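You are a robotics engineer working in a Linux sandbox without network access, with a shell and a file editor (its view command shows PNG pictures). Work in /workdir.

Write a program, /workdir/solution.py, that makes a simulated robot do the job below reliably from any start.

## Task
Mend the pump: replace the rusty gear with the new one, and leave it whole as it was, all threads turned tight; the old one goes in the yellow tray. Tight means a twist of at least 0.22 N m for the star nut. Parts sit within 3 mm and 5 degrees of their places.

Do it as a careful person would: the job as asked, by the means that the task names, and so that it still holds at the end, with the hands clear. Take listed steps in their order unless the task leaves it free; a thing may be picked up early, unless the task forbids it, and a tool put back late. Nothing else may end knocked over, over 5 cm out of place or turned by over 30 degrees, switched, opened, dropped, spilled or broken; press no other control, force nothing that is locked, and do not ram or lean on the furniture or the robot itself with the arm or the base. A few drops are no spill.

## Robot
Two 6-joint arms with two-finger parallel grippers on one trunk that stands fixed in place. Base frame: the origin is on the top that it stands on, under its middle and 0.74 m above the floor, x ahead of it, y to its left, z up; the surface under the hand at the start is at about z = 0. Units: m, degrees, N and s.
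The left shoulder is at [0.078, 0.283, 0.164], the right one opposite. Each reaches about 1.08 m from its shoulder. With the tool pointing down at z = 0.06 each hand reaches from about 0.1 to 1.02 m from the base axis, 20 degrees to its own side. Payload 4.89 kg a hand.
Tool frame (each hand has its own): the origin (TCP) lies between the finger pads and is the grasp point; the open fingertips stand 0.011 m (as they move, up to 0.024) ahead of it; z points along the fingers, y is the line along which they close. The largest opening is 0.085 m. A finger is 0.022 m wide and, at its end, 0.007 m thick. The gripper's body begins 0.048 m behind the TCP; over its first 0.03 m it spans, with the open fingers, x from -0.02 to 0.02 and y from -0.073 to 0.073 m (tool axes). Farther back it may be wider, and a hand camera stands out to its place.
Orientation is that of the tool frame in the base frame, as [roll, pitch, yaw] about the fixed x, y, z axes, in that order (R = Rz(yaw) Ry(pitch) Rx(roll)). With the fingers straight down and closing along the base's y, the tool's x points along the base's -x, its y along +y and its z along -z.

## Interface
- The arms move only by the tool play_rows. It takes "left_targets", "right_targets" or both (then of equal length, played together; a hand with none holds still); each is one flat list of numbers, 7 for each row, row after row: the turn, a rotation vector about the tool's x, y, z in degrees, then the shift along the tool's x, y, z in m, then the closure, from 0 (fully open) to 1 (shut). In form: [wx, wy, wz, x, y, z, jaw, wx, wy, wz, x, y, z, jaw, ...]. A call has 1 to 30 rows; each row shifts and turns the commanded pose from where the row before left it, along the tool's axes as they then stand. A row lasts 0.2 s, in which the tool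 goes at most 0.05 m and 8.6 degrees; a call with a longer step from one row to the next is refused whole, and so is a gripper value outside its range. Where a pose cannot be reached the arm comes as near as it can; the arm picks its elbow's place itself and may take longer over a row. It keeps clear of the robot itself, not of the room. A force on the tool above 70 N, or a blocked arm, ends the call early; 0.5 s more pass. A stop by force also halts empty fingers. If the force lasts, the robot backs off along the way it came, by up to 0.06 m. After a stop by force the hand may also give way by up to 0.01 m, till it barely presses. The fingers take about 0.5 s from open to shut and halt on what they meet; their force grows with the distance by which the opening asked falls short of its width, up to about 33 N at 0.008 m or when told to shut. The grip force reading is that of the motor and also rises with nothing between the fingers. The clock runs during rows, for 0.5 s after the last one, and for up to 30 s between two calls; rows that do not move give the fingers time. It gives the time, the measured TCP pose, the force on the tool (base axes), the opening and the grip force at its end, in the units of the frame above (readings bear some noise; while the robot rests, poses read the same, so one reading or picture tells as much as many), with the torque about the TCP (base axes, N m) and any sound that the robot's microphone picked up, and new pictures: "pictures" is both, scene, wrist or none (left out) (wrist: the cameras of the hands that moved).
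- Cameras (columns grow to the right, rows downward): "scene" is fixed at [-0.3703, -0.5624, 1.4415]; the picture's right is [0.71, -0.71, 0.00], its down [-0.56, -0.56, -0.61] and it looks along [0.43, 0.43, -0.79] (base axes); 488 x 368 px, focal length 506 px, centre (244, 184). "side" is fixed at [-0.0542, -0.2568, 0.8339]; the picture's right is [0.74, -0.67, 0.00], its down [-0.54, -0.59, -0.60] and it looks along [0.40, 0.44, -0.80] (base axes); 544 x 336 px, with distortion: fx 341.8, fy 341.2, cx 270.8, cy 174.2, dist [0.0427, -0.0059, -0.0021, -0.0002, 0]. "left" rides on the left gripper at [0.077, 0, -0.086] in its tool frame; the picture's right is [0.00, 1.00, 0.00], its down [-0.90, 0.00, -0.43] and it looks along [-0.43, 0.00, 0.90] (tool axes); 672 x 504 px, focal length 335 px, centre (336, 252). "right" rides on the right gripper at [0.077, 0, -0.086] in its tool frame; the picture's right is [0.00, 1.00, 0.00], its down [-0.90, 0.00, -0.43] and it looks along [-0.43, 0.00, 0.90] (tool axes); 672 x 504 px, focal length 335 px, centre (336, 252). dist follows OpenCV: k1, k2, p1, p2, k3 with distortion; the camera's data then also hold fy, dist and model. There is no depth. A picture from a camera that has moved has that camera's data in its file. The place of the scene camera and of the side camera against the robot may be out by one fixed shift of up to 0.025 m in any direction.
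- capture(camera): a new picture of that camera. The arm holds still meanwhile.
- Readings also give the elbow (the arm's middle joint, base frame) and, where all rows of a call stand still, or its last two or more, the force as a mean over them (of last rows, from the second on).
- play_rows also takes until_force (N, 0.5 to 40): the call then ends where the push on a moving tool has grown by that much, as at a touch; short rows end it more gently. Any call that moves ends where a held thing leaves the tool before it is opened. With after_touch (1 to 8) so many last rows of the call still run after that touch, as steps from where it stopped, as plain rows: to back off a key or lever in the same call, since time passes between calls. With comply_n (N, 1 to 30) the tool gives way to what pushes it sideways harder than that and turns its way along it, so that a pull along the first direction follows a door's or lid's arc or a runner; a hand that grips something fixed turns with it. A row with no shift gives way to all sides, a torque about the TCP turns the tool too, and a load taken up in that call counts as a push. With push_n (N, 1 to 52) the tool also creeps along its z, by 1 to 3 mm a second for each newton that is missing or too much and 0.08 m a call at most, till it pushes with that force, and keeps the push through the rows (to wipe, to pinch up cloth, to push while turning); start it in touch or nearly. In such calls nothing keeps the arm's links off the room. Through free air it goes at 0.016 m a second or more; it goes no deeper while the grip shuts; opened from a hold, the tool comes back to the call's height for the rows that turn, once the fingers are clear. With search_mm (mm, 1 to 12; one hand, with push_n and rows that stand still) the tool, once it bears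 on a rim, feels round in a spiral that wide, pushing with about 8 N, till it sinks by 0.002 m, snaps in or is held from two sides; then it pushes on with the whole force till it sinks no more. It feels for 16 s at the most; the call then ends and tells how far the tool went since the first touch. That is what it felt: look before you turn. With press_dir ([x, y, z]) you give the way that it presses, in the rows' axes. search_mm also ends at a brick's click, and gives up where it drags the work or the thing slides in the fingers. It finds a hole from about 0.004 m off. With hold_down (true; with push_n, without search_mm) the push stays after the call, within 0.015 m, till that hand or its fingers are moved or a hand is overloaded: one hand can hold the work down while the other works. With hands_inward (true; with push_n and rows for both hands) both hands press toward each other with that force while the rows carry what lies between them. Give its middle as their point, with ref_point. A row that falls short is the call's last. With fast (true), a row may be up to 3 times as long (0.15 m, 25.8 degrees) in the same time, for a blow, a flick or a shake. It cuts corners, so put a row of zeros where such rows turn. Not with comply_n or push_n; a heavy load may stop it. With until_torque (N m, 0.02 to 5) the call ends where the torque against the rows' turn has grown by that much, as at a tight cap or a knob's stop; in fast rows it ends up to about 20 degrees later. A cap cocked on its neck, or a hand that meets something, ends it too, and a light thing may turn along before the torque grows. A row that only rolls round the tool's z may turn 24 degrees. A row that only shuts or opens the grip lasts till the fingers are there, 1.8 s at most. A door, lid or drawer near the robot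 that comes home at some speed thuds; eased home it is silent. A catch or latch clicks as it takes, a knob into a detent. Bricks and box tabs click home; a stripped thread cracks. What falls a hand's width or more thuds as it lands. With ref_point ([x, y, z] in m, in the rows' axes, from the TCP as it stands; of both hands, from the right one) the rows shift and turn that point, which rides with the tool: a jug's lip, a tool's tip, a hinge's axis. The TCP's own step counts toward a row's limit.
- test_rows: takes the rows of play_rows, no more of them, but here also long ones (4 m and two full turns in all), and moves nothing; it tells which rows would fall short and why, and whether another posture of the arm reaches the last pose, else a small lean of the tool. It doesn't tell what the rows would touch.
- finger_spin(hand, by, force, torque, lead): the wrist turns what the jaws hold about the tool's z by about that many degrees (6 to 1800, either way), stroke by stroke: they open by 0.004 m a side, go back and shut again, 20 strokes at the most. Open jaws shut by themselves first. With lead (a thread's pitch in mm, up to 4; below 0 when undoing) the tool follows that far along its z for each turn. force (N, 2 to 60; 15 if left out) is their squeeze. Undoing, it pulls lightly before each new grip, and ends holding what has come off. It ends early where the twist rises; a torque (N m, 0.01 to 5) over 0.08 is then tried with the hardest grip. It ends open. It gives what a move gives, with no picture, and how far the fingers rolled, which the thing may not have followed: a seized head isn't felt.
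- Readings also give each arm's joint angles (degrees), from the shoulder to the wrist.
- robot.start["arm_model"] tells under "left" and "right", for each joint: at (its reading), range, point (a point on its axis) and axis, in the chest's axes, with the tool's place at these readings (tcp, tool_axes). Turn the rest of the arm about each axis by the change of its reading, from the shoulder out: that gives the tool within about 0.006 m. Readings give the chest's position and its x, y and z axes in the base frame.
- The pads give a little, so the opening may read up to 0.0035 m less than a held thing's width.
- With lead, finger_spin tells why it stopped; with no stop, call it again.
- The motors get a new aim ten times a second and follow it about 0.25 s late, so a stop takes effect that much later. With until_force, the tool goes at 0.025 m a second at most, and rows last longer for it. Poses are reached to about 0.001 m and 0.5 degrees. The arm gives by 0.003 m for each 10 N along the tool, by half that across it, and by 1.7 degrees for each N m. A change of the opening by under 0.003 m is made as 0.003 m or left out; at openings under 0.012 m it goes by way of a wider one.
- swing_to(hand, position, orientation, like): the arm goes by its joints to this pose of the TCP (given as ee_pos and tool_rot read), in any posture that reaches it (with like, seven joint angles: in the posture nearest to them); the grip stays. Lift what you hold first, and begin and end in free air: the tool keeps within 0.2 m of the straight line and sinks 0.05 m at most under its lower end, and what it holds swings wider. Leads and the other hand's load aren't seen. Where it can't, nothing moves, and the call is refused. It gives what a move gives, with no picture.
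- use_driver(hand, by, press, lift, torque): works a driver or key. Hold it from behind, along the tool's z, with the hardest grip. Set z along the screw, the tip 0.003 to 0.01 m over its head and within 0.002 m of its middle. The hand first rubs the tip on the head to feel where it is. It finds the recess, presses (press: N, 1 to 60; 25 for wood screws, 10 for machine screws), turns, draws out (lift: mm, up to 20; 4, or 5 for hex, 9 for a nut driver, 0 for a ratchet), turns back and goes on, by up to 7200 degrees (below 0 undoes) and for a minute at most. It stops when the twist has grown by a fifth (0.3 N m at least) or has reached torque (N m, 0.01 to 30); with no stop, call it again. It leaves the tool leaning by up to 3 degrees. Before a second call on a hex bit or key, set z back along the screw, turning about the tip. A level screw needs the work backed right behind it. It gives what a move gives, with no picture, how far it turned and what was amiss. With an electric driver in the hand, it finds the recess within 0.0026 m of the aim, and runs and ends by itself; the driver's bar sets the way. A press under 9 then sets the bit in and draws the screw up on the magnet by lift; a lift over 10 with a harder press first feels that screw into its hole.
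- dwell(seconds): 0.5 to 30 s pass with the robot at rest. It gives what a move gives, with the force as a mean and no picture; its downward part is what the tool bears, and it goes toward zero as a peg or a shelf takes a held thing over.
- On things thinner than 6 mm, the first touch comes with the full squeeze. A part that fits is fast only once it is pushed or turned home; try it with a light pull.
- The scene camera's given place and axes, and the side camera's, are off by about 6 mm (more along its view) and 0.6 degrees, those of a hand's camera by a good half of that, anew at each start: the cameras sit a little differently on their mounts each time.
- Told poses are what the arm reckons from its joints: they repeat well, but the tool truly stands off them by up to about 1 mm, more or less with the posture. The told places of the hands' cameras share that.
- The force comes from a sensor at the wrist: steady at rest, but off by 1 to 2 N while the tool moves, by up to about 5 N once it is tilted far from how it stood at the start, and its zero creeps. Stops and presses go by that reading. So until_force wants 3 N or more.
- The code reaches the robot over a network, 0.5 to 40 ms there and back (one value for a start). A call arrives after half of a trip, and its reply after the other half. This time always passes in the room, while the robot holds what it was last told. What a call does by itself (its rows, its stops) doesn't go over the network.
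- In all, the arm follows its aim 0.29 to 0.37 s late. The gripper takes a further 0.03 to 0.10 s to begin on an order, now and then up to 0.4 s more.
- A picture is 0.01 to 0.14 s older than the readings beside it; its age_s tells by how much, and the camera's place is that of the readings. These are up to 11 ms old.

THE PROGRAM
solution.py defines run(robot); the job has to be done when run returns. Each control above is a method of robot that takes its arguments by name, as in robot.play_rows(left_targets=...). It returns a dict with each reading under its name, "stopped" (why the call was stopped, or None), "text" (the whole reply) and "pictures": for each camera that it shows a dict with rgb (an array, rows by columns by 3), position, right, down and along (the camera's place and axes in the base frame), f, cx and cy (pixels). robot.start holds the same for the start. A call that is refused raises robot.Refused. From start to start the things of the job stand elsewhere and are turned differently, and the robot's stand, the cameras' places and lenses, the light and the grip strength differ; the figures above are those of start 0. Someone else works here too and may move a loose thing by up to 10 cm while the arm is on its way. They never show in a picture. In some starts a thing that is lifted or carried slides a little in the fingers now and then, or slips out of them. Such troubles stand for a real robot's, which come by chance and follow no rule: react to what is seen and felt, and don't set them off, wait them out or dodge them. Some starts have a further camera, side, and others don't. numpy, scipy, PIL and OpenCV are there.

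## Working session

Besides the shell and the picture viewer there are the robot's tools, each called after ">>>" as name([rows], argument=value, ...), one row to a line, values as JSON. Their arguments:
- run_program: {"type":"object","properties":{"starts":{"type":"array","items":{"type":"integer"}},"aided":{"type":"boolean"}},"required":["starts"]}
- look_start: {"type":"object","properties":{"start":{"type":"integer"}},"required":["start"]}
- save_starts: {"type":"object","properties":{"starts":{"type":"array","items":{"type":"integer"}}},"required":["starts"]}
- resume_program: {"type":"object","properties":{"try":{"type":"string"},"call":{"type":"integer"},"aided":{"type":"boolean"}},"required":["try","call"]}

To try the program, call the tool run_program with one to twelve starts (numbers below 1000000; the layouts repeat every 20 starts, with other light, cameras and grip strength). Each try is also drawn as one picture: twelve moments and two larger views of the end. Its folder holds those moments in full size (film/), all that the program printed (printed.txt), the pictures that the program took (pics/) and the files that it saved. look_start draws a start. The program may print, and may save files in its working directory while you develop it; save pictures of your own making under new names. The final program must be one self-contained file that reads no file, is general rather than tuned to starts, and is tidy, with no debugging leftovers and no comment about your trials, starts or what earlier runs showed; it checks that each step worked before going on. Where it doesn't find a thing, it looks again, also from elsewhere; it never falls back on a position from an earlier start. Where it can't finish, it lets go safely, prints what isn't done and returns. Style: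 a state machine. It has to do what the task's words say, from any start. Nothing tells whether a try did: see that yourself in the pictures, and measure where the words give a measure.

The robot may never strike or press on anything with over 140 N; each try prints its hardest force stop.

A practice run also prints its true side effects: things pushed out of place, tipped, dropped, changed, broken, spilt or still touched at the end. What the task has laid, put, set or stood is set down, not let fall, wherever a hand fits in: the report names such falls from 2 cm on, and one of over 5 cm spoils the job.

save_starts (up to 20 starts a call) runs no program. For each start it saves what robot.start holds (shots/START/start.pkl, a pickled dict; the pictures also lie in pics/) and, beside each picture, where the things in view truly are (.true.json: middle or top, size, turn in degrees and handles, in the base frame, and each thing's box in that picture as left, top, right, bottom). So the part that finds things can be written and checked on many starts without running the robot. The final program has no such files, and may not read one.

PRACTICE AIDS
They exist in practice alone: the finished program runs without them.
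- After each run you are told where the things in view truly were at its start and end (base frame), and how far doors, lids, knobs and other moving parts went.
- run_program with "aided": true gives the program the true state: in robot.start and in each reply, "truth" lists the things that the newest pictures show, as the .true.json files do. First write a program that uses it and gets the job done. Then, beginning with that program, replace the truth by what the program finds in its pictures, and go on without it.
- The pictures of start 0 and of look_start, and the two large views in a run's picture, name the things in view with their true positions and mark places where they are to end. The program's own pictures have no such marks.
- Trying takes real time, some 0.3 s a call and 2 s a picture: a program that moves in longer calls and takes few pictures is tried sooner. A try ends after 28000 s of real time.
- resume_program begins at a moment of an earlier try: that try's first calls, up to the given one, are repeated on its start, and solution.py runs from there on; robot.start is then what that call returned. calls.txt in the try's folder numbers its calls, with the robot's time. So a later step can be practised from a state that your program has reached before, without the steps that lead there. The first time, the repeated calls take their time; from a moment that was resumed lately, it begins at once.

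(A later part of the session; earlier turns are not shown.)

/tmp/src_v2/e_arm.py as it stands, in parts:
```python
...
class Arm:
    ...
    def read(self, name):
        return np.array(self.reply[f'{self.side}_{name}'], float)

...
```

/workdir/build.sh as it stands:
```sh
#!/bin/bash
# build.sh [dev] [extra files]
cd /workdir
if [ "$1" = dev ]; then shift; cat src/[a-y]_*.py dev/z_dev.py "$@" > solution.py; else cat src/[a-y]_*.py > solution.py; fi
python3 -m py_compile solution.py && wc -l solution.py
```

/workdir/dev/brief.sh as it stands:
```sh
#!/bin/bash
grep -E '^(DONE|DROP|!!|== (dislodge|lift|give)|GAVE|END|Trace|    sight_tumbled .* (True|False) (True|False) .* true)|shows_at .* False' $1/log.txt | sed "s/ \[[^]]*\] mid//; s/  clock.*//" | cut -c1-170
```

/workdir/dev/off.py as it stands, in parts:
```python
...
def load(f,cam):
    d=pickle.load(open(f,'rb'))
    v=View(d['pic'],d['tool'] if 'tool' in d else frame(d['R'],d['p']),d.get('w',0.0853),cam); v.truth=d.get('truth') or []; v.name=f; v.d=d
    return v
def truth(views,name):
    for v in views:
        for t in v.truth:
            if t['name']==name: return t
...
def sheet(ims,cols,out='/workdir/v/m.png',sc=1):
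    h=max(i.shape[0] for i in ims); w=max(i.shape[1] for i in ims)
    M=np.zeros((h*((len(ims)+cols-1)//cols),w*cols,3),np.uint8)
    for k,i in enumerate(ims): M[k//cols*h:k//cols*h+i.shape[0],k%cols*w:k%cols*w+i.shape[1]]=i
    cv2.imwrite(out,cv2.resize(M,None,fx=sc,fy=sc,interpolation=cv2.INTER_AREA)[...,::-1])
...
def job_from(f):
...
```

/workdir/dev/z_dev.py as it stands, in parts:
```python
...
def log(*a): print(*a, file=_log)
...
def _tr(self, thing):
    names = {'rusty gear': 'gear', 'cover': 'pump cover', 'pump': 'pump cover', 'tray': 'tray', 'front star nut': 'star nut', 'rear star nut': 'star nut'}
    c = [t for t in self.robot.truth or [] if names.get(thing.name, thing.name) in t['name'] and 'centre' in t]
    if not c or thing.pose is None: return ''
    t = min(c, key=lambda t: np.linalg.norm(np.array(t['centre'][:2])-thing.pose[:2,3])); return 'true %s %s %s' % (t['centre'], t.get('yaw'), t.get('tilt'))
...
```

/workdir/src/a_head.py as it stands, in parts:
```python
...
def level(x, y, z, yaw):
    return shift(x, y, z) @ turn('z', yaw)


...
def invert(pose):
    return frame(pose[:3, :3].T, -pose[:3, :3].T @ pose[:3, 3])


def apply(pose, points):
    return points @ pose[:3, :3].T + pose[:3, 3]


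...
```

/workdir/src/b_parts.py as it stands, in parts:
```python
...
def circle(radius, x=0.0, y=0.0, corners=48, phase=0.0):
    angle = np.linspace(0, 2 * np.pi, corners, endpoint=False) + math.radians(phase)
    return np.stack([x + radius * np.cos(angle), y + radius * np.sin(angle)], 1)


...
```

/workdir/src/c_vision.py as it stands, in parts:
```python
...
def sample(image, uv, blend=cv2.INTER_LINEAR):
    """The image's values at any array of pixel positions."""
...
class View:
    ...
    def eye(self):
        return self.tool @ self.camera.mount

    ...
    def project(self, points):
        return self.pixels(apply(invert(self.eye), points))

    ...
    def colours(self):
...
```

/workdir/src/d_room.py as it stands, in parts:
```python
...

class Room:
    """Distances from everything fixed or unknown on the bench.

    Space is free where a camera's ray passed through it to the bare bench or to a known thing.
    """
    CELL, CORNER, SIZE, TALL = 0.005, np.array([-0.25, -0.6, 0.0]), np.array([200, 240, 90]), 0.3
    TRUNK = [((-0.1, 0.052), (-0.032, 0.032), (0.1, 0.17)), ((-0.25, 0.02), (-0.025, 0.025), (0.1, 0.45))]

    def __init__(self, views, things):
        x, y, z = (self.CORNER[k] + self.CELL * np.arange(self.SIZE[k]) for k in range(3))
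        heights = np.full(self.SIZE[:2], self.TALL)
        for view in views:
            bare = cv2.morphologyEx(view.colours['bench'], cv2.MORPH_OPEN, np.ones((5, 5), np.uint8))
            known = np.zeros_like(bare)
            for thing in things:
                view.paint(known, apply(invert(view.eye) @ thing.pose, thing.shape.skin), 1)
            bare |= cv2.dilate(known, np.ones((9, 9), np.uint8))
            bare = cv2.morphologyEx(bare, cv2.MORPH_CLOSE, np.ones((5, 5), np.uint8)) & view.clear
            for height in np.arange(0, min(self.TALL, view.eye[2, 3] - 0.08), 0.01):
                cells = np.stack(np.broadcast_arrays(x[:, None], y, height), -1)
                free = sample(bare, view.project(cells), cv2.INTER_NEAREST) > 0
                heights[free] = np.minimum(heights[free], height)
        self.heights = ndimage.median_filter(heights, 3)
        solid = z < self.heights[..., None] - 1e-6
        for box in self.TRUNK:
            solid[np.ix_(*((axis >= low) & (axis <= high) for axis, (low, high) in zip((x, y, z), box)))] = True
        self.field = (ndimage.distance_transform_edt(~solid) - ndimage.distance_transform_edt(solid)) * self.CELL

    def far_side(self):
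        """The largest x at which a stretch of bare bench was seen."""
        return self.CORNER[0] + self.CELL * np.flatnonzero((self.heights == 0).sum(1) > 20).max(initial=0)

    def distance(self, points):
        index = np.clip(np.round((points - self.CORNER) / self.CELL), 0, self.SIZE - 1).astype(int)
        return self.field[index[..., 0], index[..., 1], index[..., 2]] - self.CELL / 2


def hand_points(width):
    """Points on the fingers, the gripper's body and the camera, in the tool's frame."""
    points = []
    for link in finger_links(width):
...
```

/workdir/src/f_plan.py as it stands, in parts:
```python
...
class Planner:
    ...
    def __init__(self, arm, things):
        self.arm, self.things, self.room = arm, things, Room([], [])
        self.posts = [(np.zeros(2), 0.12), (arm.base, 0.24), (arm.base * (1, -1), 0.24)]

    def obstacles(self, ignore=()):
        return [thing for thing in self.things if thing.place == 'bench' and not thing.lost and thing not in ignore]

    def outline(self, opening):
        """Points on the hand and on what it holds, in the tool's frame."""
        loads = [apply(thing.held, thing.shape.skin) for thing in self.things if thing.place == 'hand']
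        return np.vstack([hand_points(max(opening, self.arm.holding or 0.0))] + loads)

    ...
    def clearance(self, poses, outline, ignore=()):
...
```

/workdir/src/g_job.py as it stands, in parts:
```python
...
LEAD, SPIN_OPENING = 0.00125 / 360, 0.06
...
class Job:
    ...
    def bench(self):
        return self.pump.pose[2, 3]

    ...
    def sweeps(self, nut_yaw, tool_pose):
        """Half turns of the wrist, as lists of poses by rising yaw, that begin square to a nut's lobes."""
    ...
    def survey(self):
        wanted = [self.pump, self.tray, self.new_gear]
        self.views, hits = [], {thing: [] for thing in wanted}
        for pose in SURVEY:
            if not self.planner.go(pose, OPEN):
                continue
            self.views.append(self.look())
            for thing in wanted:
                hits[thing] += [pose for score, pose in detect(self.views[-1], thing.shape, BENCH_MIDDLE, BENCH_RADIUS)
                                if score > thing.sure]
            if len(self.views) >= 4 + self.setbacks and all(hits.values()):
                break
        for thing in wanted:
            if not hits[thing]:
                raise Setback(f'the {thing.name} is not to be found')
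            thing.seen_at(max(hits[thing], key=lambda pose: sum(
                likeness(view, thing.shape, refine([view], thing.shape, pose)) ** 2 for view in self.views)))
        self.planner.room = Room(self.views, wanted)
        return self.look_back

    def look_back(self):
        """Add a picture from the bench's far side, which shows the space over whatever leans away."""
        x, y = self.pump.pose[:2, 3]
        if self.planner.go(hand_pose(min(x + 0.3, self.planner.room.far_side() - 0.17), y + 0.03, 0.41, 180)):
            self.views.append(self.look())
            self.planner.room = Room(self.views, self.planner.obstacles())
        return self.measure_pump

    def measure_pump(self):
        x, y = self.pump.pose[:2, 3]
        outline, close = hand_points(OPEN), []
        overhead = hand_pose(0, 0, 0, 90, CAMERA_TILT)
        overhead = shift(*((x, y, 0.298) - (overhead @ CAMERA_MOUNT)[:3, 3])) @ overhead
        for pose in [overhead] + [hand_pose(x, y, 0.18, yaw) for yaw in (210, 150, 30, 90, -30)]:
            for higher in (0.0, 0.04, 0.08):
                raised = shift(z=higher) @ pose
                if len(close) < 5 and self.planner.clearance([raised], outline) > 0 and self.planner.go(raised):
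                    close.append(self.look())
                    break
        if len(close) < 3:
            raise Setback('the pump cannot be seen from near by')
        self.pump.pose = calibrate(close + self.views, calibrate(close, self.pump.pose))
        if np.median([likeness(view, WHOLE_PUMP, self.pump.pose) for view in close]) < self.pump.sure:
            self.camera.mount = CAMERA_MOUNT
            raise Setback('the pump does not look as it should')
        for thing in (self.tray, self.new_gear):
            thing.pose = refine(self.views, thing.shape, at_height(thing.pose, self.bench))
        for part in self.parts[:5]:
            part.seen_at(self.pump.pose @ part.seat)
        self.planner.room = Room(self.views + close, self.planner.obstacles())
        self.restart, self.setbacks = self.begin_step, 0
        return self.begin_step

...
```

View /workdir/v/m.png

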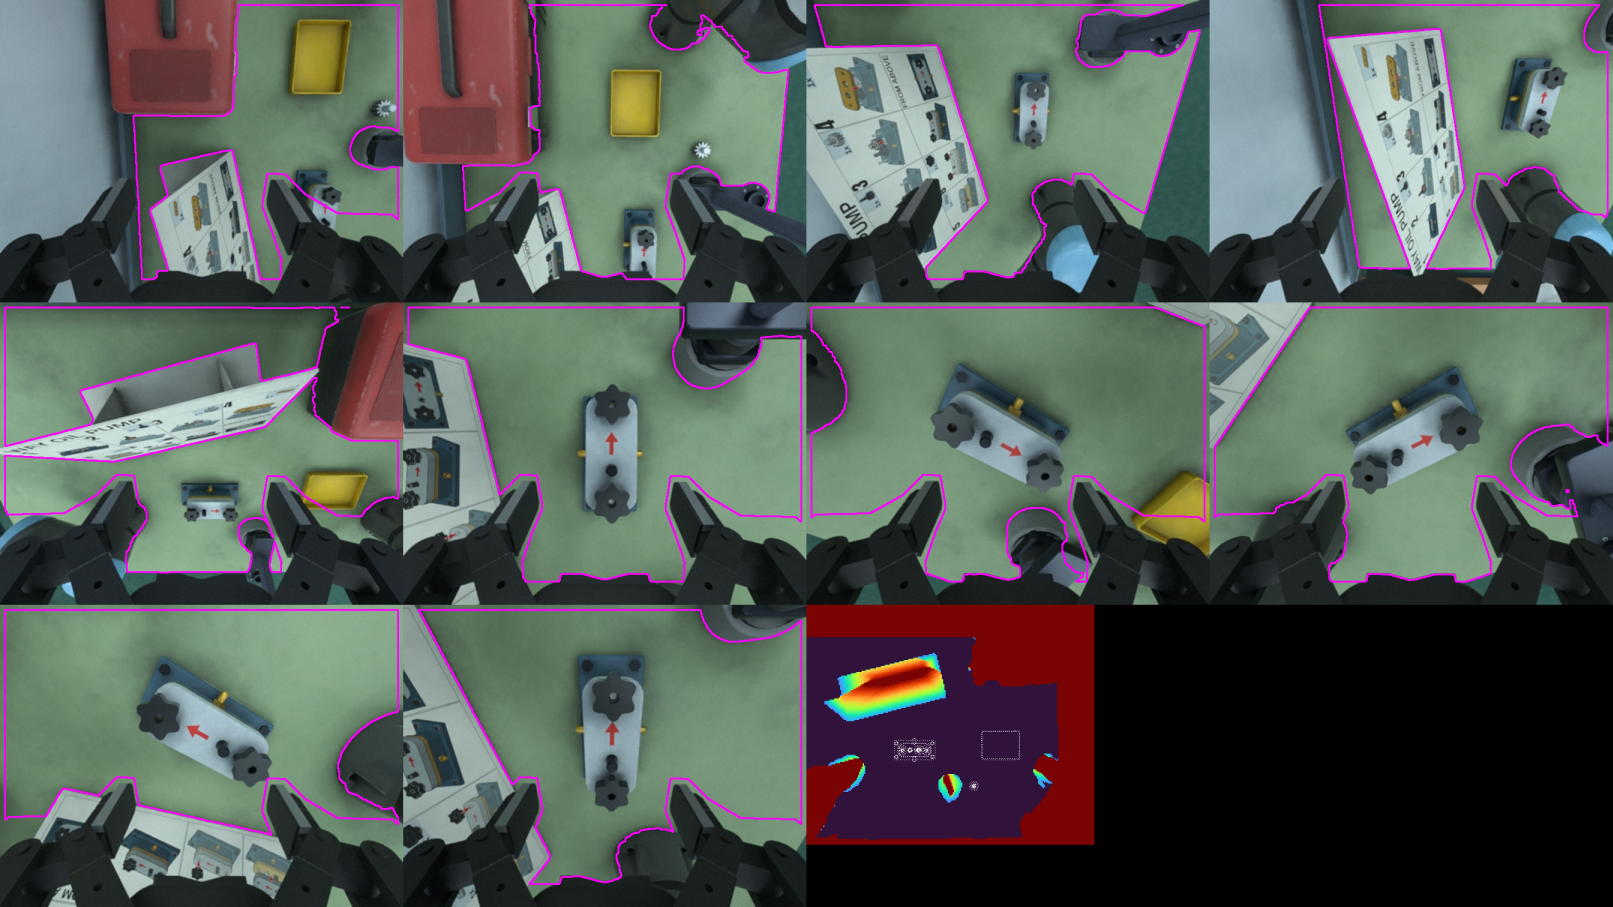

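```bash
cd /workdir && cat > dev/t24.py <<'E'
exec(open('/workdir/dev/off.py').read())
run=sys.argv[1]
f=sorted(glob.glob(run+'/st*_find.pk'))[0]
job=job_from(f); cam=job.camera
views=[load(run+'/v%03d.pkl'%int(k),cam) for k in sys.argv[2:]]
t=truth([load(run+'/v001.pkl',cam)],'repair tool box')
P=level(*t['centre'],t['yaw']); s=np.array(t['size'])/2
C=np.array(list(itertools.product((-1,1),repeat=3)))*s
ims=[]
for view in views:
    im=np.clip(view.rgb.astype(float)**0.7*5.3,0,255).astype(np.uint8)
    bare = cv2.morphologyEx(view.colours['bench'], cv2.MORPH_OPEN, np.ones((5, 5), np.uint8))
    cs,_=cv2.findContours(bare,cv2.RETR_LIST,cv2.CHAIN_APPROX_NONE); cv2.drawContours(im,cs,-1,(255,0,255),1)
    for a,b in itertools.combinations(range(8),2):
        if (C[a]!=C[b]).sum()==1:
            pts=view.project(apply(P,np.linspace(C[a],C[b],30)))
            for u in pts: cv2.circle(im,tuple(np.clip(u,-999,2000).astype(int)),1,(0,255,255),-1)
    ims.append(im)
sheet(ims,2)
E
python3 dev/t24.py runs/034_start57 1 2 5 33
```

```text
(no output)
```

View /workdir/v/m.png

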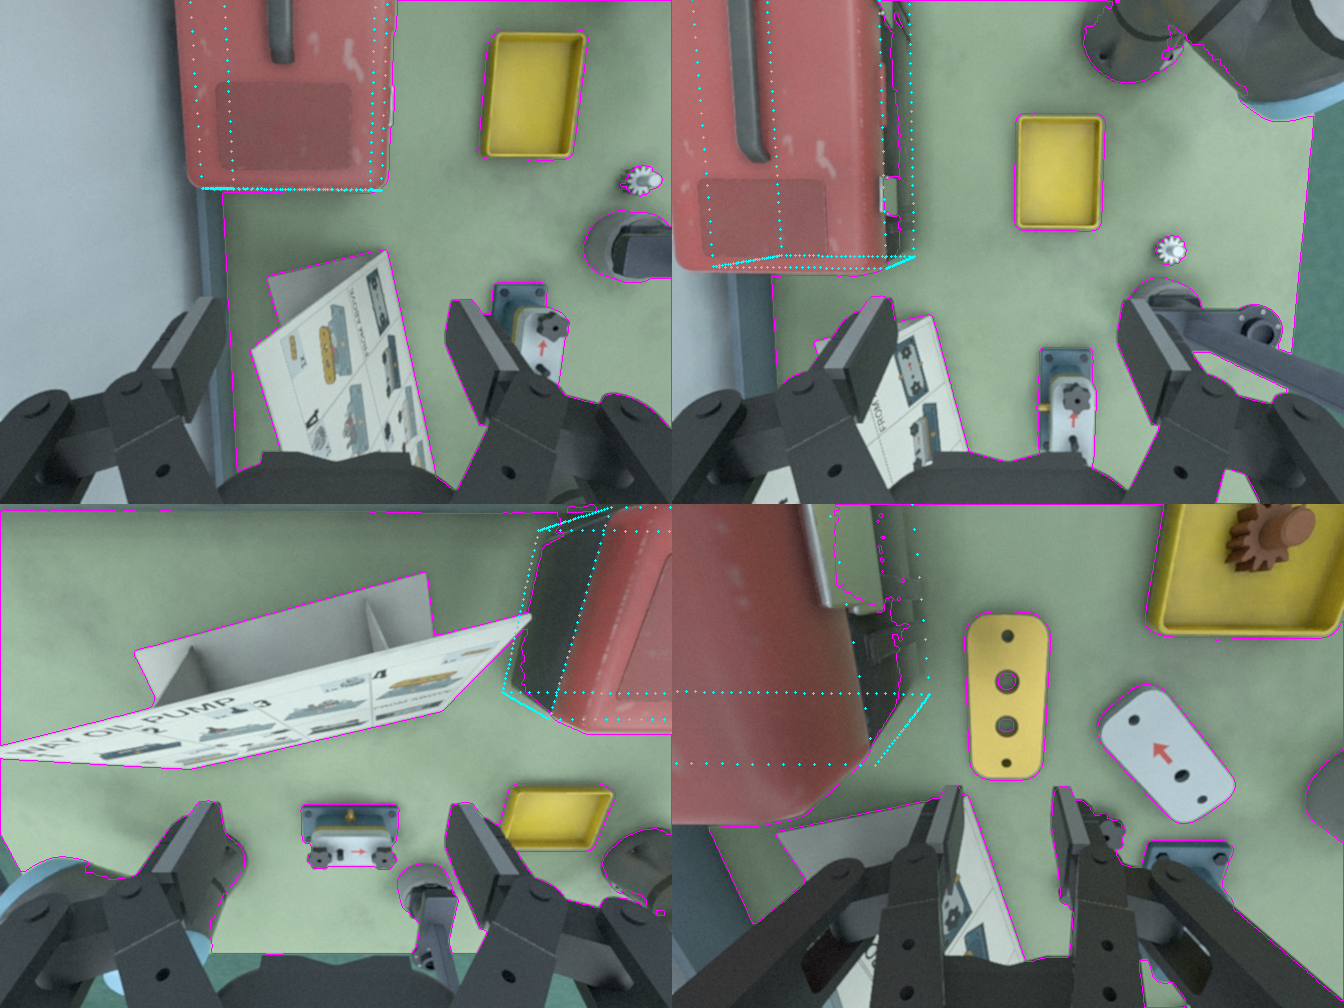

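```bash
cd /workdir && cat > dev/t25.py <<'E'
exec(open('/workdir/dev/off.py').read())
def carve(views, things):
    R=Room; x, y = (R.CORNER[k] + R.CELL * np.arange(R.SIZE[k]) for k in range(2)); z=np.arange(0,0.3,0.01)
    free=np.zeros((len(x),len(y),len(z)),np.uint8); seen=free.copy()
    for view in views:
        bare = cv2.morphologyEx(view.colours['bench'], cv2.MORPH_OPEN, np.ones((5, 5), np.uint8))
        known = np.zeros_like(bare)
        for thing in things:
            view.paint(known, apply(invert(view.eye) @ thing.pose, thing.shape.skin), 1)
        bare |= cv2.dilate(known, np.ones((9, 9), np.uint8))
        bare = cv2.morphologyEx(bare, cv2.MORPH_CLOSE, np.ones((5, 5), np.uint8)) & view.clear
        for k,h in enumerate(z):
            if h>=view.eye[2,3]-0.08: break
            uv=view.project(np.stack(np.broadcast_arrays(x[:, None], y, h), -1))
            free[...,k]+=sample(bare,uv,cv2.INTER_NEAREST); seen[...,k]+=sample(view.clear,uv,cv2.INTER_NEAREST)
    return free,seen
def hmap(solid): 
    return np.where(solid.any(2),(solid.shape[2]-solid[...,::-1].argmax(2))*0.01,0)
def paint(H,views,sc=2):
    im=cv2.applyColorMap((np.clip(H/0.3,0,1)*215+40*(H>0)).astype(np.uint8),cv2.COLORMAP_TURBO)[...,::-1].copy()
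    im=cv2.resize(im,None,fx=sc,fy=sc,interpolation=cv2.INTER_NEAREST)
    for n in ('leaflet','repair tool box','pump cover'):
        t=truth(views,n)
        if t is None: continue
        P=level(*t['centre'],t['yaw']); s=np.array(t['size'])/2
        C=apply(P,np.array([(1,1,0),(1,-1,0),(-1,-1,0),(-1,1,0)])*s)
        cv2.polylines(im,[np.stack([(C[:,1]+0.6)/0.005*sc,(C[:,0]+0.25)/0.005*sc],1).astype(np.int32)],True,(255,255,255),1)
    return im[::-1,::-1].copy()
if __name__=='__main__':
  ims=[]
  for run in sys.argv[1:]:
    f=sorted(glob.glob(run+'/st*_find.pk'))[0]
    job=job_from(f); cam=job.camera
    txt=open(run+'/log.txt').read(); n=txt[:txt.index('== find')].count('  look ')
    views=[load(run+'/v%03d.pkl'%k,cam) for k in range(1,n+1)]
    free,seen=carve(views,job.planner.obstacles())
    ims.append(paint(job.planner.room.heights,views))
    for need in (2,3):
        solid=free==0
        for k in range(1,solid.shape[2]):
            solid[...,k]&=(seen[...,k]>=need)|solid[...,k-1]
        lab,_=ndimage.label(solid); solid&=np.isin(lab,np.unique(lab[...,0][lab[...,0]>0]))
        ims.append(paint(hmap(solid),views))
  sheet(ims,3,sc=0.9)
E
python3 dev/t25.py runs/034_start5{4,7} runs/034_start6{3,7}
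```

```text
(no output)
```

View /workdir/v/m.png

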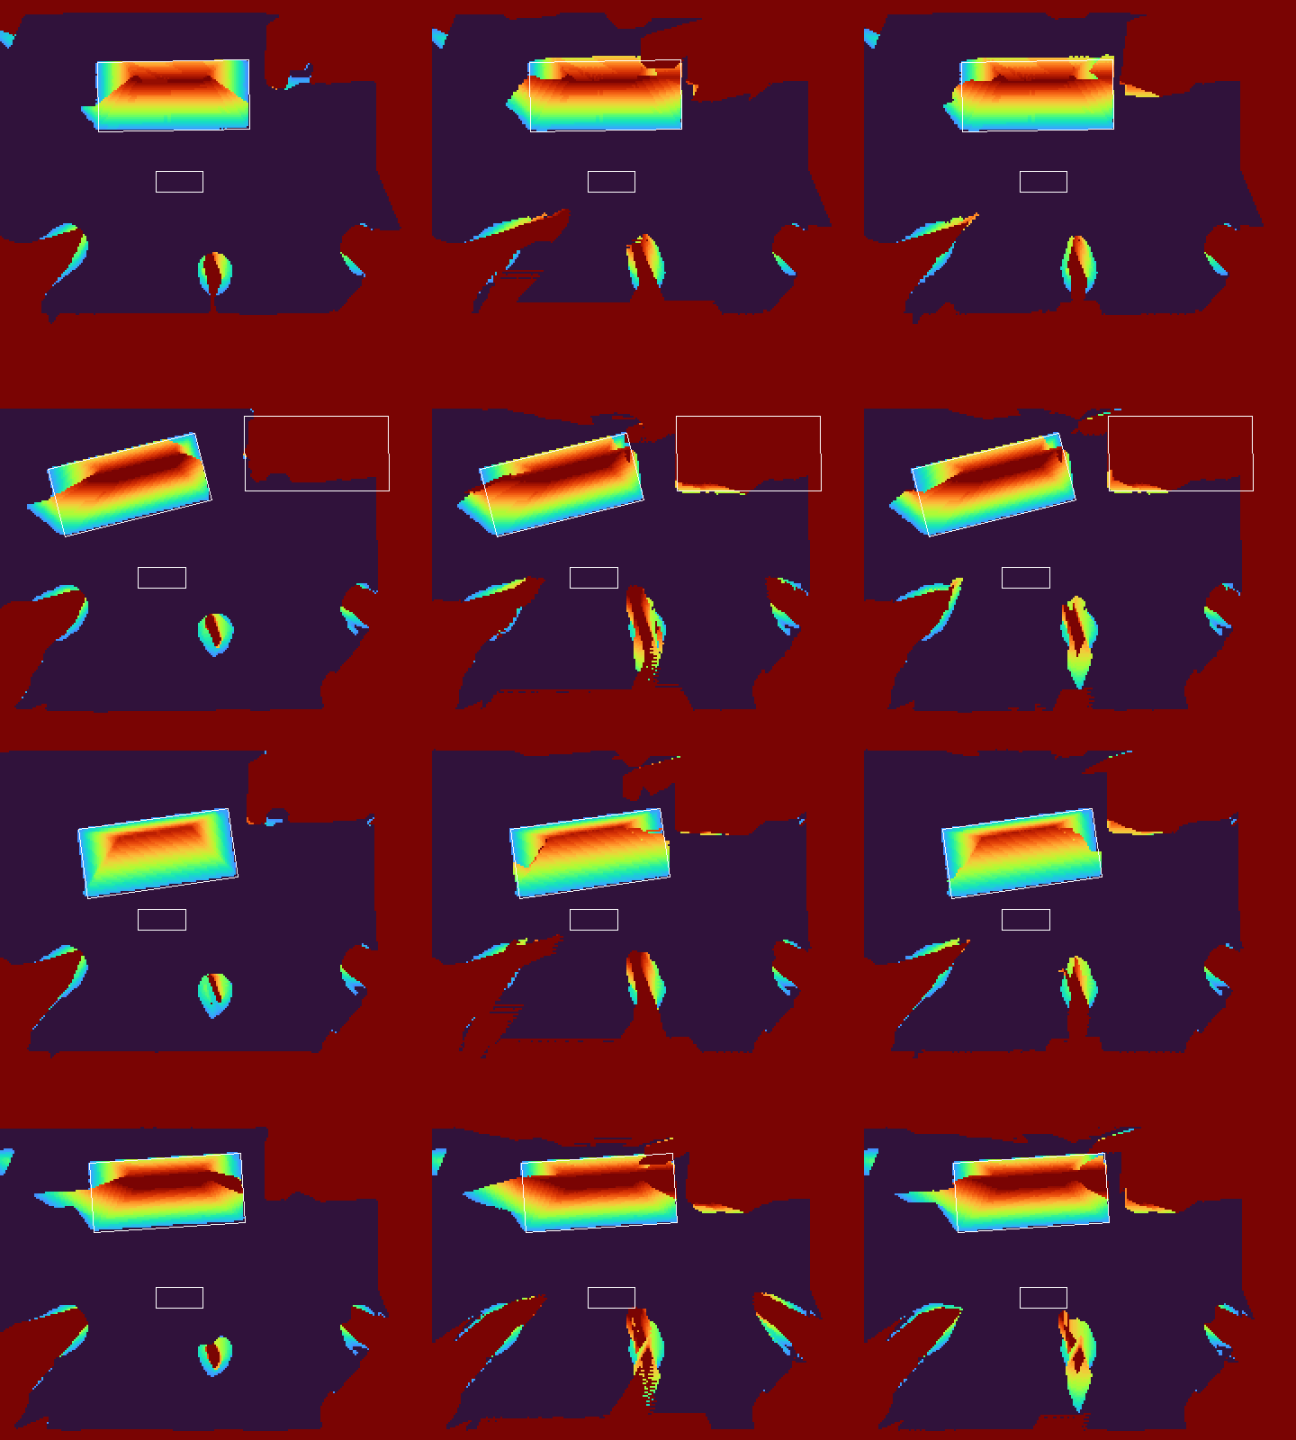

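```bash
cd /workdir && python3 - <<'E'
import re
p='src/d_room.py'; s=open(p).read()
a=s.index('class Room:'); b=s.index('    def far_side')
new='''class Room:
    """Distances from everything fixed or unknown on the bench.

    Space is free where a camera's ray passed through it to the bare bench or to a known thing, and so
    is the space above that, unless two pictures agree on an overhang away from the robot's `posts`.
    """
    CELL, CORNER, SIZE = 0.005, np.array([-0.25, -0.6, 0.0]), np.array([200, 240, 90])
    LAYER, LAYERS = 0.01, 30
    TRUNK = [((-0.1, 0.052), (-0.032, 0.032), (0.1, 0.17)), ((-0.25, 0.02), (-0.025, 0.025), (0.1, 0.45))]

    def __init__(self, views=(), things=(), posts=()):
        x, y, z = (self.CORNER[k] + self.CELL * np.arange(self.SIZE[k]) for k in range(3))
        free, seen = np.zeros((2, self.LAYERS, *self.SIZE[:2]), np.uint8)
        for view in views:
            bare = self.bare(view, things)
            for layer in range(min(self.LAYERS, math.ceil((view.eye[2, 3] - 0.08) / self.LAYER))):
                uv = view.project(np.stack(np.broadcast_arrays(x[:, None], y, layer * self.LAYER), -1))
                free[layer] |= sample(bare, uv, cv2.INTER_NEAREST)
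                seen[layer] += sample(view.clear, uv, cv2.INTER_NEAREST)
        for post in posts:
            seen[:, np.hypot(x[:, None] - post[0], y - post[1]) < 0.26] = 0
        filled = free == 0
        for layer in range(1, self.LAYERS):
            filled[layer] &= filled[layer - 1] | (seen[layer] >= 2)
        bodies = ndimage.label(filled)[0]
        filled &= np.isin(bodies, bodies[0])
        tops = (filled * np.arange(1, self.LAYERS + 1)[:, None, None]).max(0)
        self.heights = ndimage.median_filter(tops, 3) * self.LAYER
        solid = z < self.heights[..., None] - 1e-6
        for box in self.TRUNK:
            solid[np.ix_(*((axis >= low) & (axis <= high) for axis, (low, high) in zip((x, y, z), box)))] = True
        self.field = (ndimage.distance_transform_edt(~solid) - ndimage.distance_transform_edt(solid)) * self.CELL

    @staticmethod
    def bare(view, things):
        """Mask of the pixels that show the bench or one of the things."""
        known = np.zeros_like(view.clear)
        for thing in things:
            view.paint(known, apply(invert(view.eye) @ thing.pose, thing.shape.skin), 1)
        bare = cv2.morphologyEx(view.colours['bench'], cv2.MORPH_OPEN, np.ones((5, 5), np.uint8))
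        bare |= cv2.dilate(known, np.ones((9, 9), np.uint8))
        return cv2.morphologyEx(bare, cv2.MORPH_CLOSE, np.ones((5, 5), np.uint8)) & view.clear

'''
s=s[:a]+new+s[b:]
open(p,'w').write(s)
p='src/f_plan.py'; s=open(p).read()
s=s.replace("arm, things, Room([], [])","arm, things, Room()")
s=s.replace('''    def outline(self, opening):
        """Points on the hand and''','''    def map_room(self, views):
        self.room = Room(views, self.obstacles(), [post for post, _ in self.posts])

    def outline(self, opening):
        """Points on the hand and''')
open(p,'w').write(s)
p='src/g_job.py'; s=open(p).read()
s=s.replace("self.planner.room = Room(self.views, wanted)","self.planner.map_room(self.views)")
s=s.replace("self.planner.room = Room(self.views, self.planner.obstacles())","self.planner.map_room(self.views)")
s=s.replace("self.planner.room = Room(self.views + close, self.planner.obstacles())","self.planner.map_room(self.views + close)")
open(p,'w').write(s)
E
grep -n "Room(" src/*.py; grep -n "TALL" src/*.py dev/*.py | head
cat > dev/t26.py <<'E'
import sys; argv=sys.argv; 
exec(open('/workdir/dev/t25.py').read().split("if __name__")[0])
ims=[]
for run in argv[1:]:
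    f=sorted(glob.glob(run+'/st*_find.pk'))[0]
    job=job_from(f); cam=job.camera
    txt=open(run+'/log.txt').read(); n=txt[:txt.index('== find')].count('  look ')
    views=[load(run+'/v%03d.pkl'%k,cam) for k in range(1,n+1)]
    def gaps():
        out=[]
        for nut in job.nuts:
            out.append(max(job.planner.clearance(poses,hand_points(SPIN_OPENING),[job.pump]) for _,poses in job.sweeps(30,nut.tool_pose)))
        return np.array(out)*1e3
    g0=gaps(); t=time.time(); job.planner.map_room(views); t=time.time()-t
    print(run,g0,gaps(),'%.1fs'%t)
    ims.append(paint(job.planner.room.heights,views))
sheet(ims,4,sc=0.8)
E
python3 dev/t26.py runs/034_* runs/030_*
```

```text
src/f_plan.py:74:        self.arm, self.things, self.room = arm, things, Room()
src/f_plan.py:81:        self.room = Room(views, self.obstacles(), [post for post, _ in self.posts])
runs/034_start54 [ 93.68 116.5 ] [ 93.68 116.5 ] 4.0s
runs/034_start57 [22.5  91.97] [22.5  91.97] 3.3s
runs/034_start63 [59.55 71.32] [59.55 71.32] 3.7s
runs/034_start67 [12.5  52.73] [12.5  52.73] 3.3s
runs/030_start33 [76.77 78.97] [76.77 78.97] 4.5s
runs/030_start34 [78.89 65.99] [78.89 65.99] 3.5s
runs/030_start36 [59.55 86.55] [59.55 86.55] 3.5s
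runs/030_start37 [22.5  87.64] [22.5  87.64] 4.3s
runs/030_start38 [93.68 61.68] [93.68 61.68] 6.0s
runs/030_start39 [45.2 32.5] [45.2 32.5] 4.7s
runs/030_start40 [83.23 71.15] [83.23 70.85] 5.0s
runs/030_start42 [59.55 76.1 ] [59.55 76.1 ] 4.9s
runs/030_start43 [51.81 39.03] [51.81 39.03] 5.0s
runs/030_start46 [84.31 87.84] [84.31 70.66] 4.6s
runs/030_start47 [ 7.5  52.73] [ 7.5  52.73] 4.6s
runs/030_start50 [44.93 63.83] [44.93 63.83] 4.7s
```

View /workdir/v/m.png

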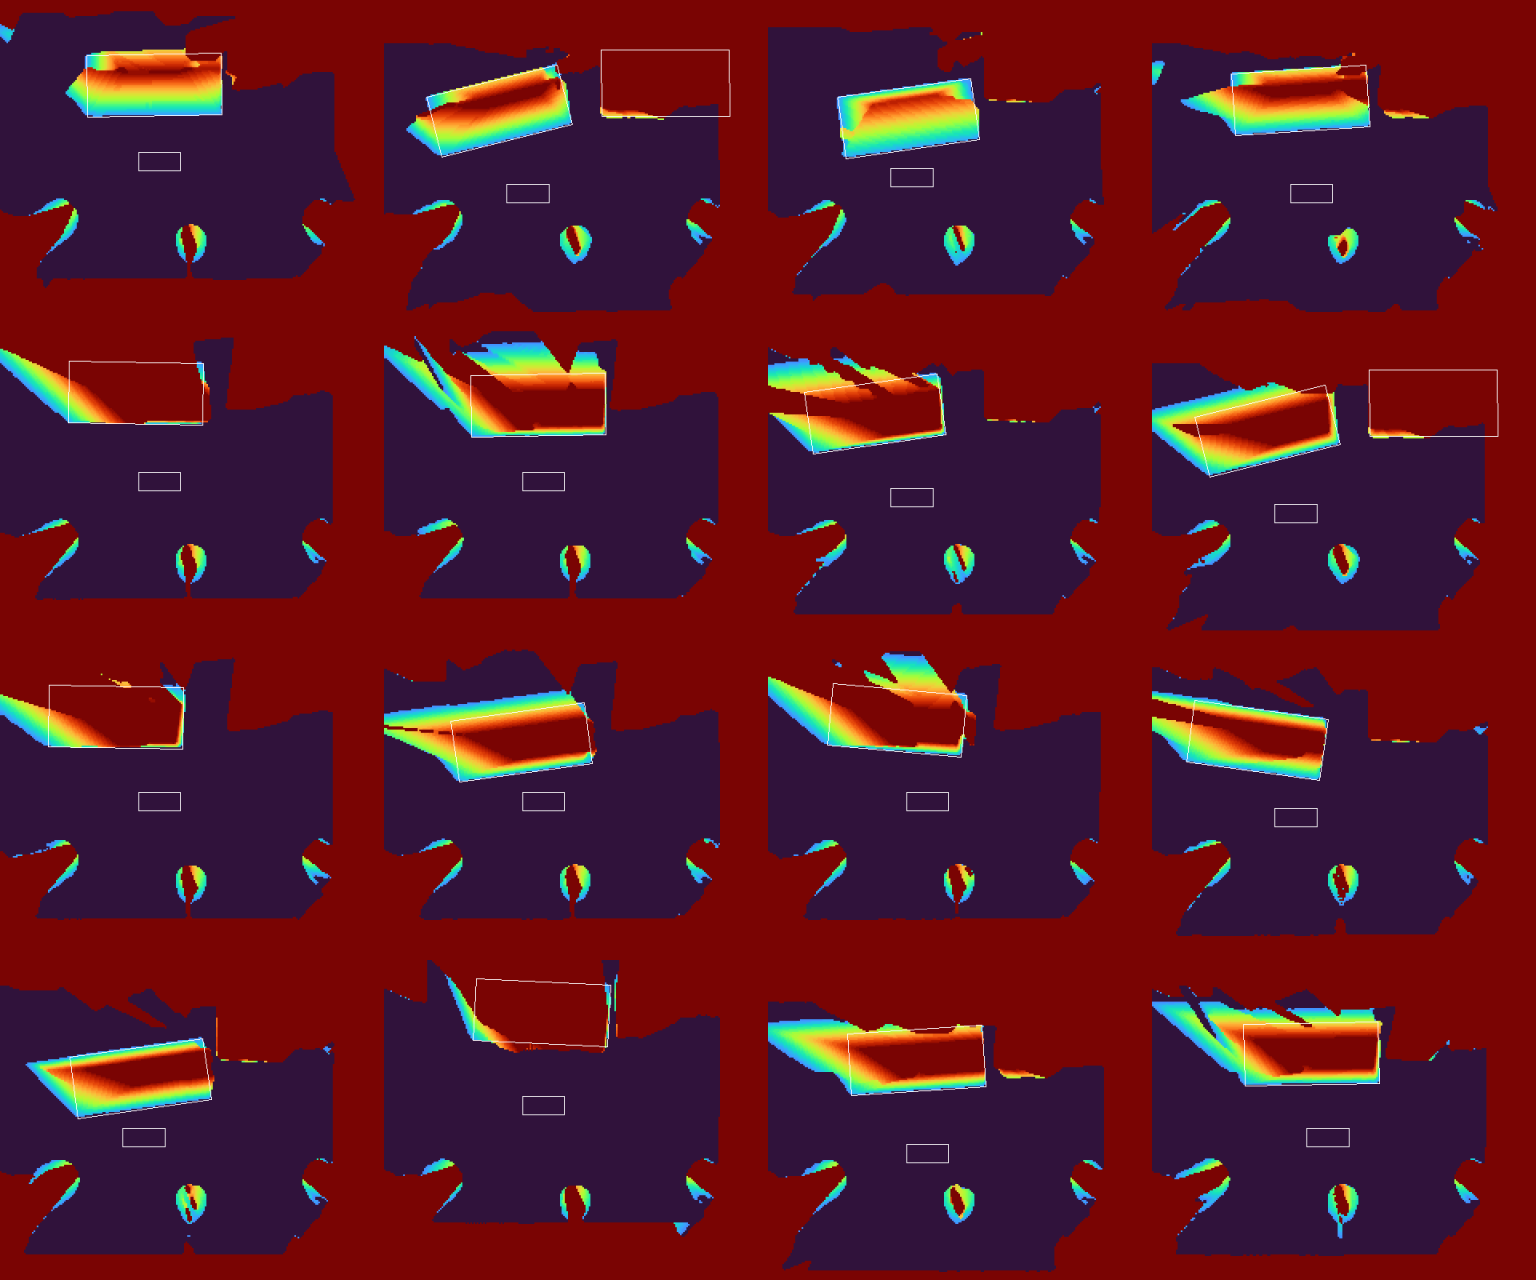

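```bash
cd /workdir && python3 dev/t23.py runs/034_start63 5 | grep leaf
```

```text
leaflet [0.379, 0.161, 0.133] [0.42, 0.193, 0.265] -82.0
```

View /workdir/v/m.png

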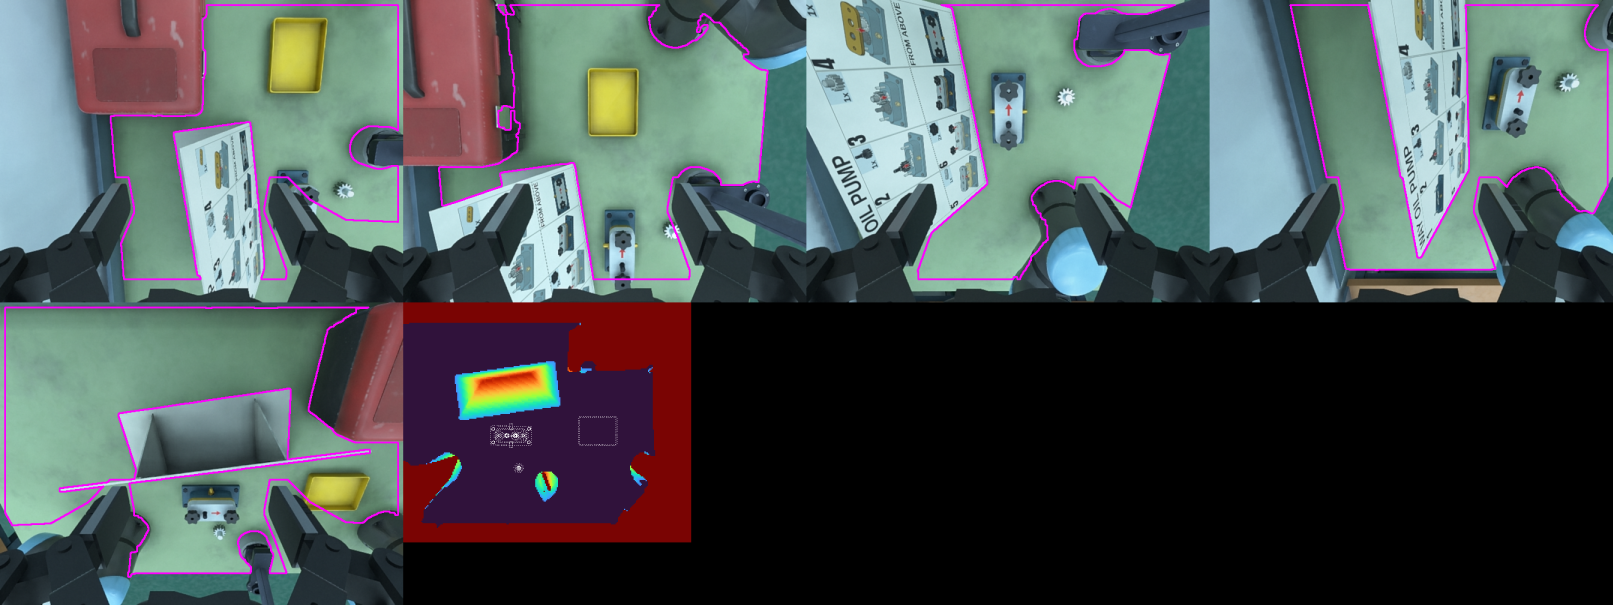

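```bash
cd /workdir && python3 - <<'E'
p='src/d_room.py'; s=open(p).read()
s=s.replace("ndimage.label(filled)[0]","ndimage.label(filled, np.ones((3, 3, 3)))[0]")
s=s.replace('''        return cv2.morphologyEx(bare, cv2.MORPH_CLOSE, np.ones((5, 5), np.uint8)) & view.clear
''','''        bare = cv2.dilate(bare, np.ones((5, 5), np.uint8)) | (1 - view.clear)
        return cv2.erode(bare, np.ones((11, 11), np.uint8)) & view.clear
''')
s=s.replace('''"""Mask of the pixels that show the bench or one of the things."""''','''"""Mask of the pixels that show the bench or one of the things, short of a margin round all else."""''')
open(p,'w').write(s)
E
python3 dev/t26.py runs/034_* runs/030_start{37,39,43,47}
```

```text
runs/034_start54 [ 93.68 116.5 ] [ 93.68 112.06] 7.2s
runs/034_start57 [22.5  91.97] [22.5  84.82] 6.3s
runs/034_start63 [59.55 71.32] [59.55 66.96] 6.5s
runs/034_start67 [12.5  52.73] [12.5  52.73] 6.5s
runs/030_start37 [22.5  87.64] [22.5  79.05] 5.6s
runs/030_start39 [45.2 32.5] [42.78 29.12] 6.3s
runs/030_start43 [51.81 39.03] [49.7 37.5] 5.3s
runs/030_start47 [ 7.5  52.73] [ 2.5  52.73] 7.6s
```

View /workdir/v/m.png

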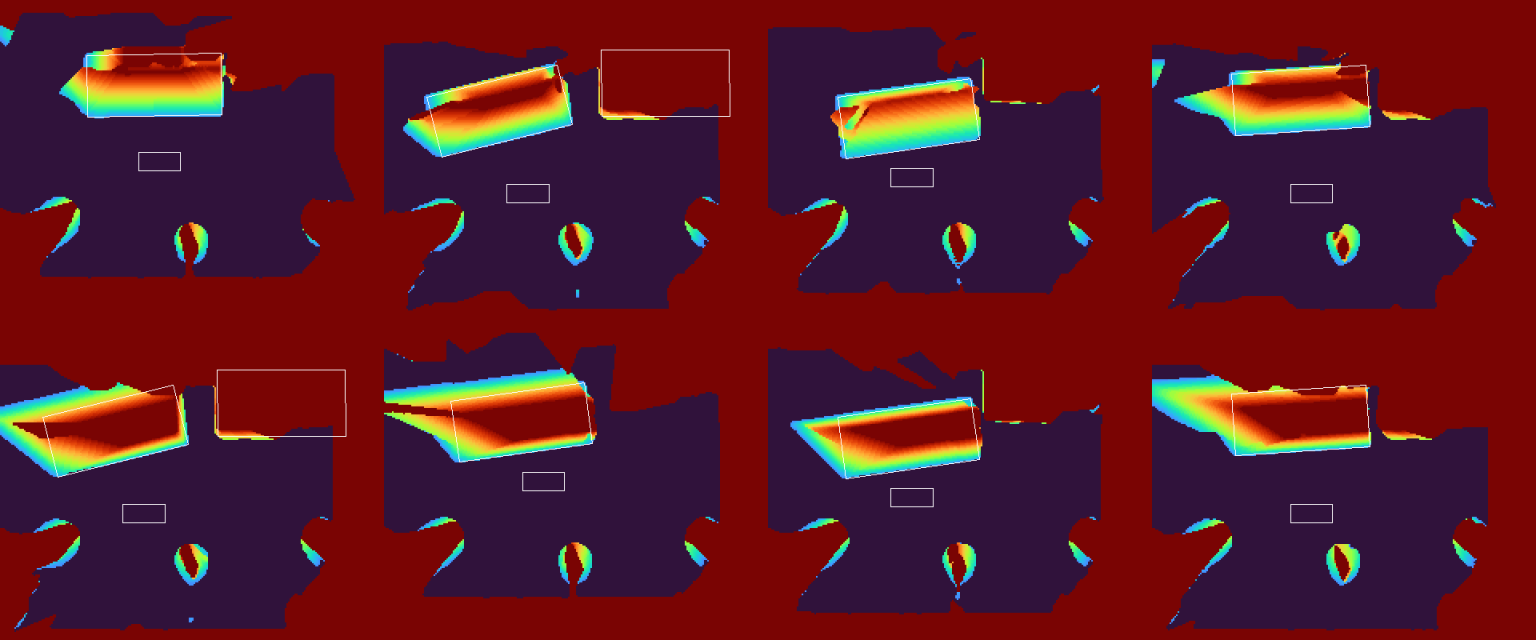

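```bash
cd /workdir && cat dev/x_par.py dev/x_drop.py dev/mkresume.py dev/brief.sh; ls runs/034_start54/*fit.pk runs/034_start63/*fit.pk
```

```text
SEED=1; DROPS=6; DROPTILT=[0]; SPEEDS=[0, 0.015, 0.03]; SWING=30
def WHERE(job, rng, k):
    a, r = rng.uniform(0, 6.28), rng.uniform(0.0, 0.09)
    return job.pump.pose[0, 3] + r * math.cos(a), job.pump.pose[1, 3] + r * math.sin(a), 0.115
def HOOK(job):
    arm, part = job.arm, job.part
    rng = np.random.default_rng(SEED); count = [0]
    job.steps = [('fit', part)]
    job.begin_step = lambda: job.find
    def drop():
        log('DONE after setbacks', job.setbacks, 'held', heldstr(part.held))
        count[0] += 1
        if count[0] > DROPS: job.put_on_bench(); return None
        job.setbacks = 0
        x, y, h = WHERE(job, rng, count[0]); speed = rng.choice(SPEEDS); a = rng.uniform(0, 6.28)
        step = np.array([math.cos(a), math.sin(a), 0]) * speed
        for _ in range(30):
            tool = level(x, y, h, yaw_of(hand_pose(0,0,0,90 + rng.uniform(-SWING, SWING)) @ part.held)) @ invert(part.held)
            pivot = (tool @ part.held)[:3, 3]; tilted = tool @ turn('y', rng.choice(DROPTILT))
            tool = shift(*(pivot - (tilted @ part.held)[:3, 3])) @ tilted
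            if job.planner.clearance([tool], job.planner.outline(0.06)) > 0.003 and job.planner.go(shift(*(-2*step)) @ tool): break
        else: log('NO WAY'); return drop
        arm.holding = None
        rows = arm.rows([shift(*(k*step)) @ tool for k in (-1, 0, 1)], part.grip.width + 0.006)
        rows[0][6] = 1.0
        arm.play(rows)
        log('DROP', count[0], h, speed)
        raise Slipped
    drop.__name__ = 'drop'
    job.offer_nut = job.fit = drop
    job.give_up = lambda: log('GAVE UP')
    job.restart = job.begin_step
    return drop
# usage: mkresume.py run/stNNN_state.pk [state] -> dev/x_resume.py (self-contained)
import sys,pickle,base64,zlib
d=pickle.load(open(sys.argv[1],'rb'))
if len(sys.argv)>2: d['state']=sys.argv[2]
blob=base64.b64encode(zlib.compress(pickle.dumps(d))).decode()
open('/workdir/dev/x_resume.py','w').write('''
import base64, zlib
_D = pickle.loads(zlib.decompress(base64.b64decode(%r)))
def RESUME(job):
    d = _D
    job.camera.mount, job.camera.bench_hue = d['mount'], d['hue']
    job.steps = job.steps[len(job.steps) - d['steps']:]
    job.sweep = d['sweep']; job.arm.aim, job.arm.opening, job.arm.holding = d['aim'], d['opening'], d['holding']
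    for t in job.planner.things:
        t.place, t.pose, held, seat = d['things'][t.name]; t.lost = False
        if seat is not None: t.held, t.seat = held, seat
    R = job.planner.room; R.heights = d['heights'].astype(float)
    x, y, z = (R.CORNER[k] + R.CELL * np.arange(R.SIZE[k]) for k in range(3))
    solid = z < R.heights[..., None] - 1e-3
    for box in R.TRUNK:
        solid[np.ix_(*((axis >= low) & (axis <= high) for axis, (low, high) in zip((x, y, z), box)))] = True
    R.field = (ndimage.distance_transform_edt(~solid) - ndimage.distance_transform_edt(solid)) * R.CELL
    def first():
        job.restart = job.begin_step
        if 'HOOK' in globals(): return HOOK(job)
        return getattr(job, d['state'])
    job.restart = first
''' % blob)
print(d['call'], d['state'])
#!/bin/bash
grep -E '^(DONE|DROP|!!|== (dislodge|lift|give)|GAVE|END|Trace|    sight_tumbled .* (True|False) (True|False) .* true)|shows_at .* False' $1/log.txt | sed "s/ \[[^]]*\] mid//; s/  clock.*//" | cut -c1-170
runs/034_start54/st237_fit.pk
runs/034_start54/st257_fit.pk
runs/034_start54/st276_fit.pk
runs/034_start63/st299_fit.pk
runs/034_start63/st318_fit.pk
runs/034_start63/st337_fit.pk
```

```bash
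cd /workdir && cat > dev/remap.py <<'E'
# usage: remap.py run/stNNN_state.pk  -> /tmp/remapped.pk with the map made by the present code
exec(open('/workdir/dev/off.py').read())
f=sys.argv[1]; run=os.path.dirname(f)
job=job_from(sorted(glob.glob(run+'/st*_find.pk'))[0])
txt=open(run+'/log.txt').read(); n=txt[:txt.index('== find')].count('  look ')
job.planner.map_room([load(run+'/v%03d.pkl'%k,job.camera) for k in range(1,n+1)])
d=pickle.load(open(f,'rb')); d['heights']=job.planner.room.heights.astype(np.float16); pickle.dump(d,open('/tmp/remapped.pk','wb'))
E
python3 dev/remap.py runs/034_start54/st257_fit.pk && python3 dev/mkresume.py /tmp/remapped.pk && ./build.sh dev dev/x_resume.py dev/x_par.py dev/x_drop.py; grep "== fit" runs/034_start54/log.txt
```

```text
257 fit
1863 solution.py
== fit ('fit', 'new gear')  clock 438 real 651 cpu 68 call 237
== fit ('fit', 'bearing plate')  clock 465 real 694 cpu 70 call 257
== fit ('fit', 'cover')  clock 489 real 731 cpu 72 call 276
```

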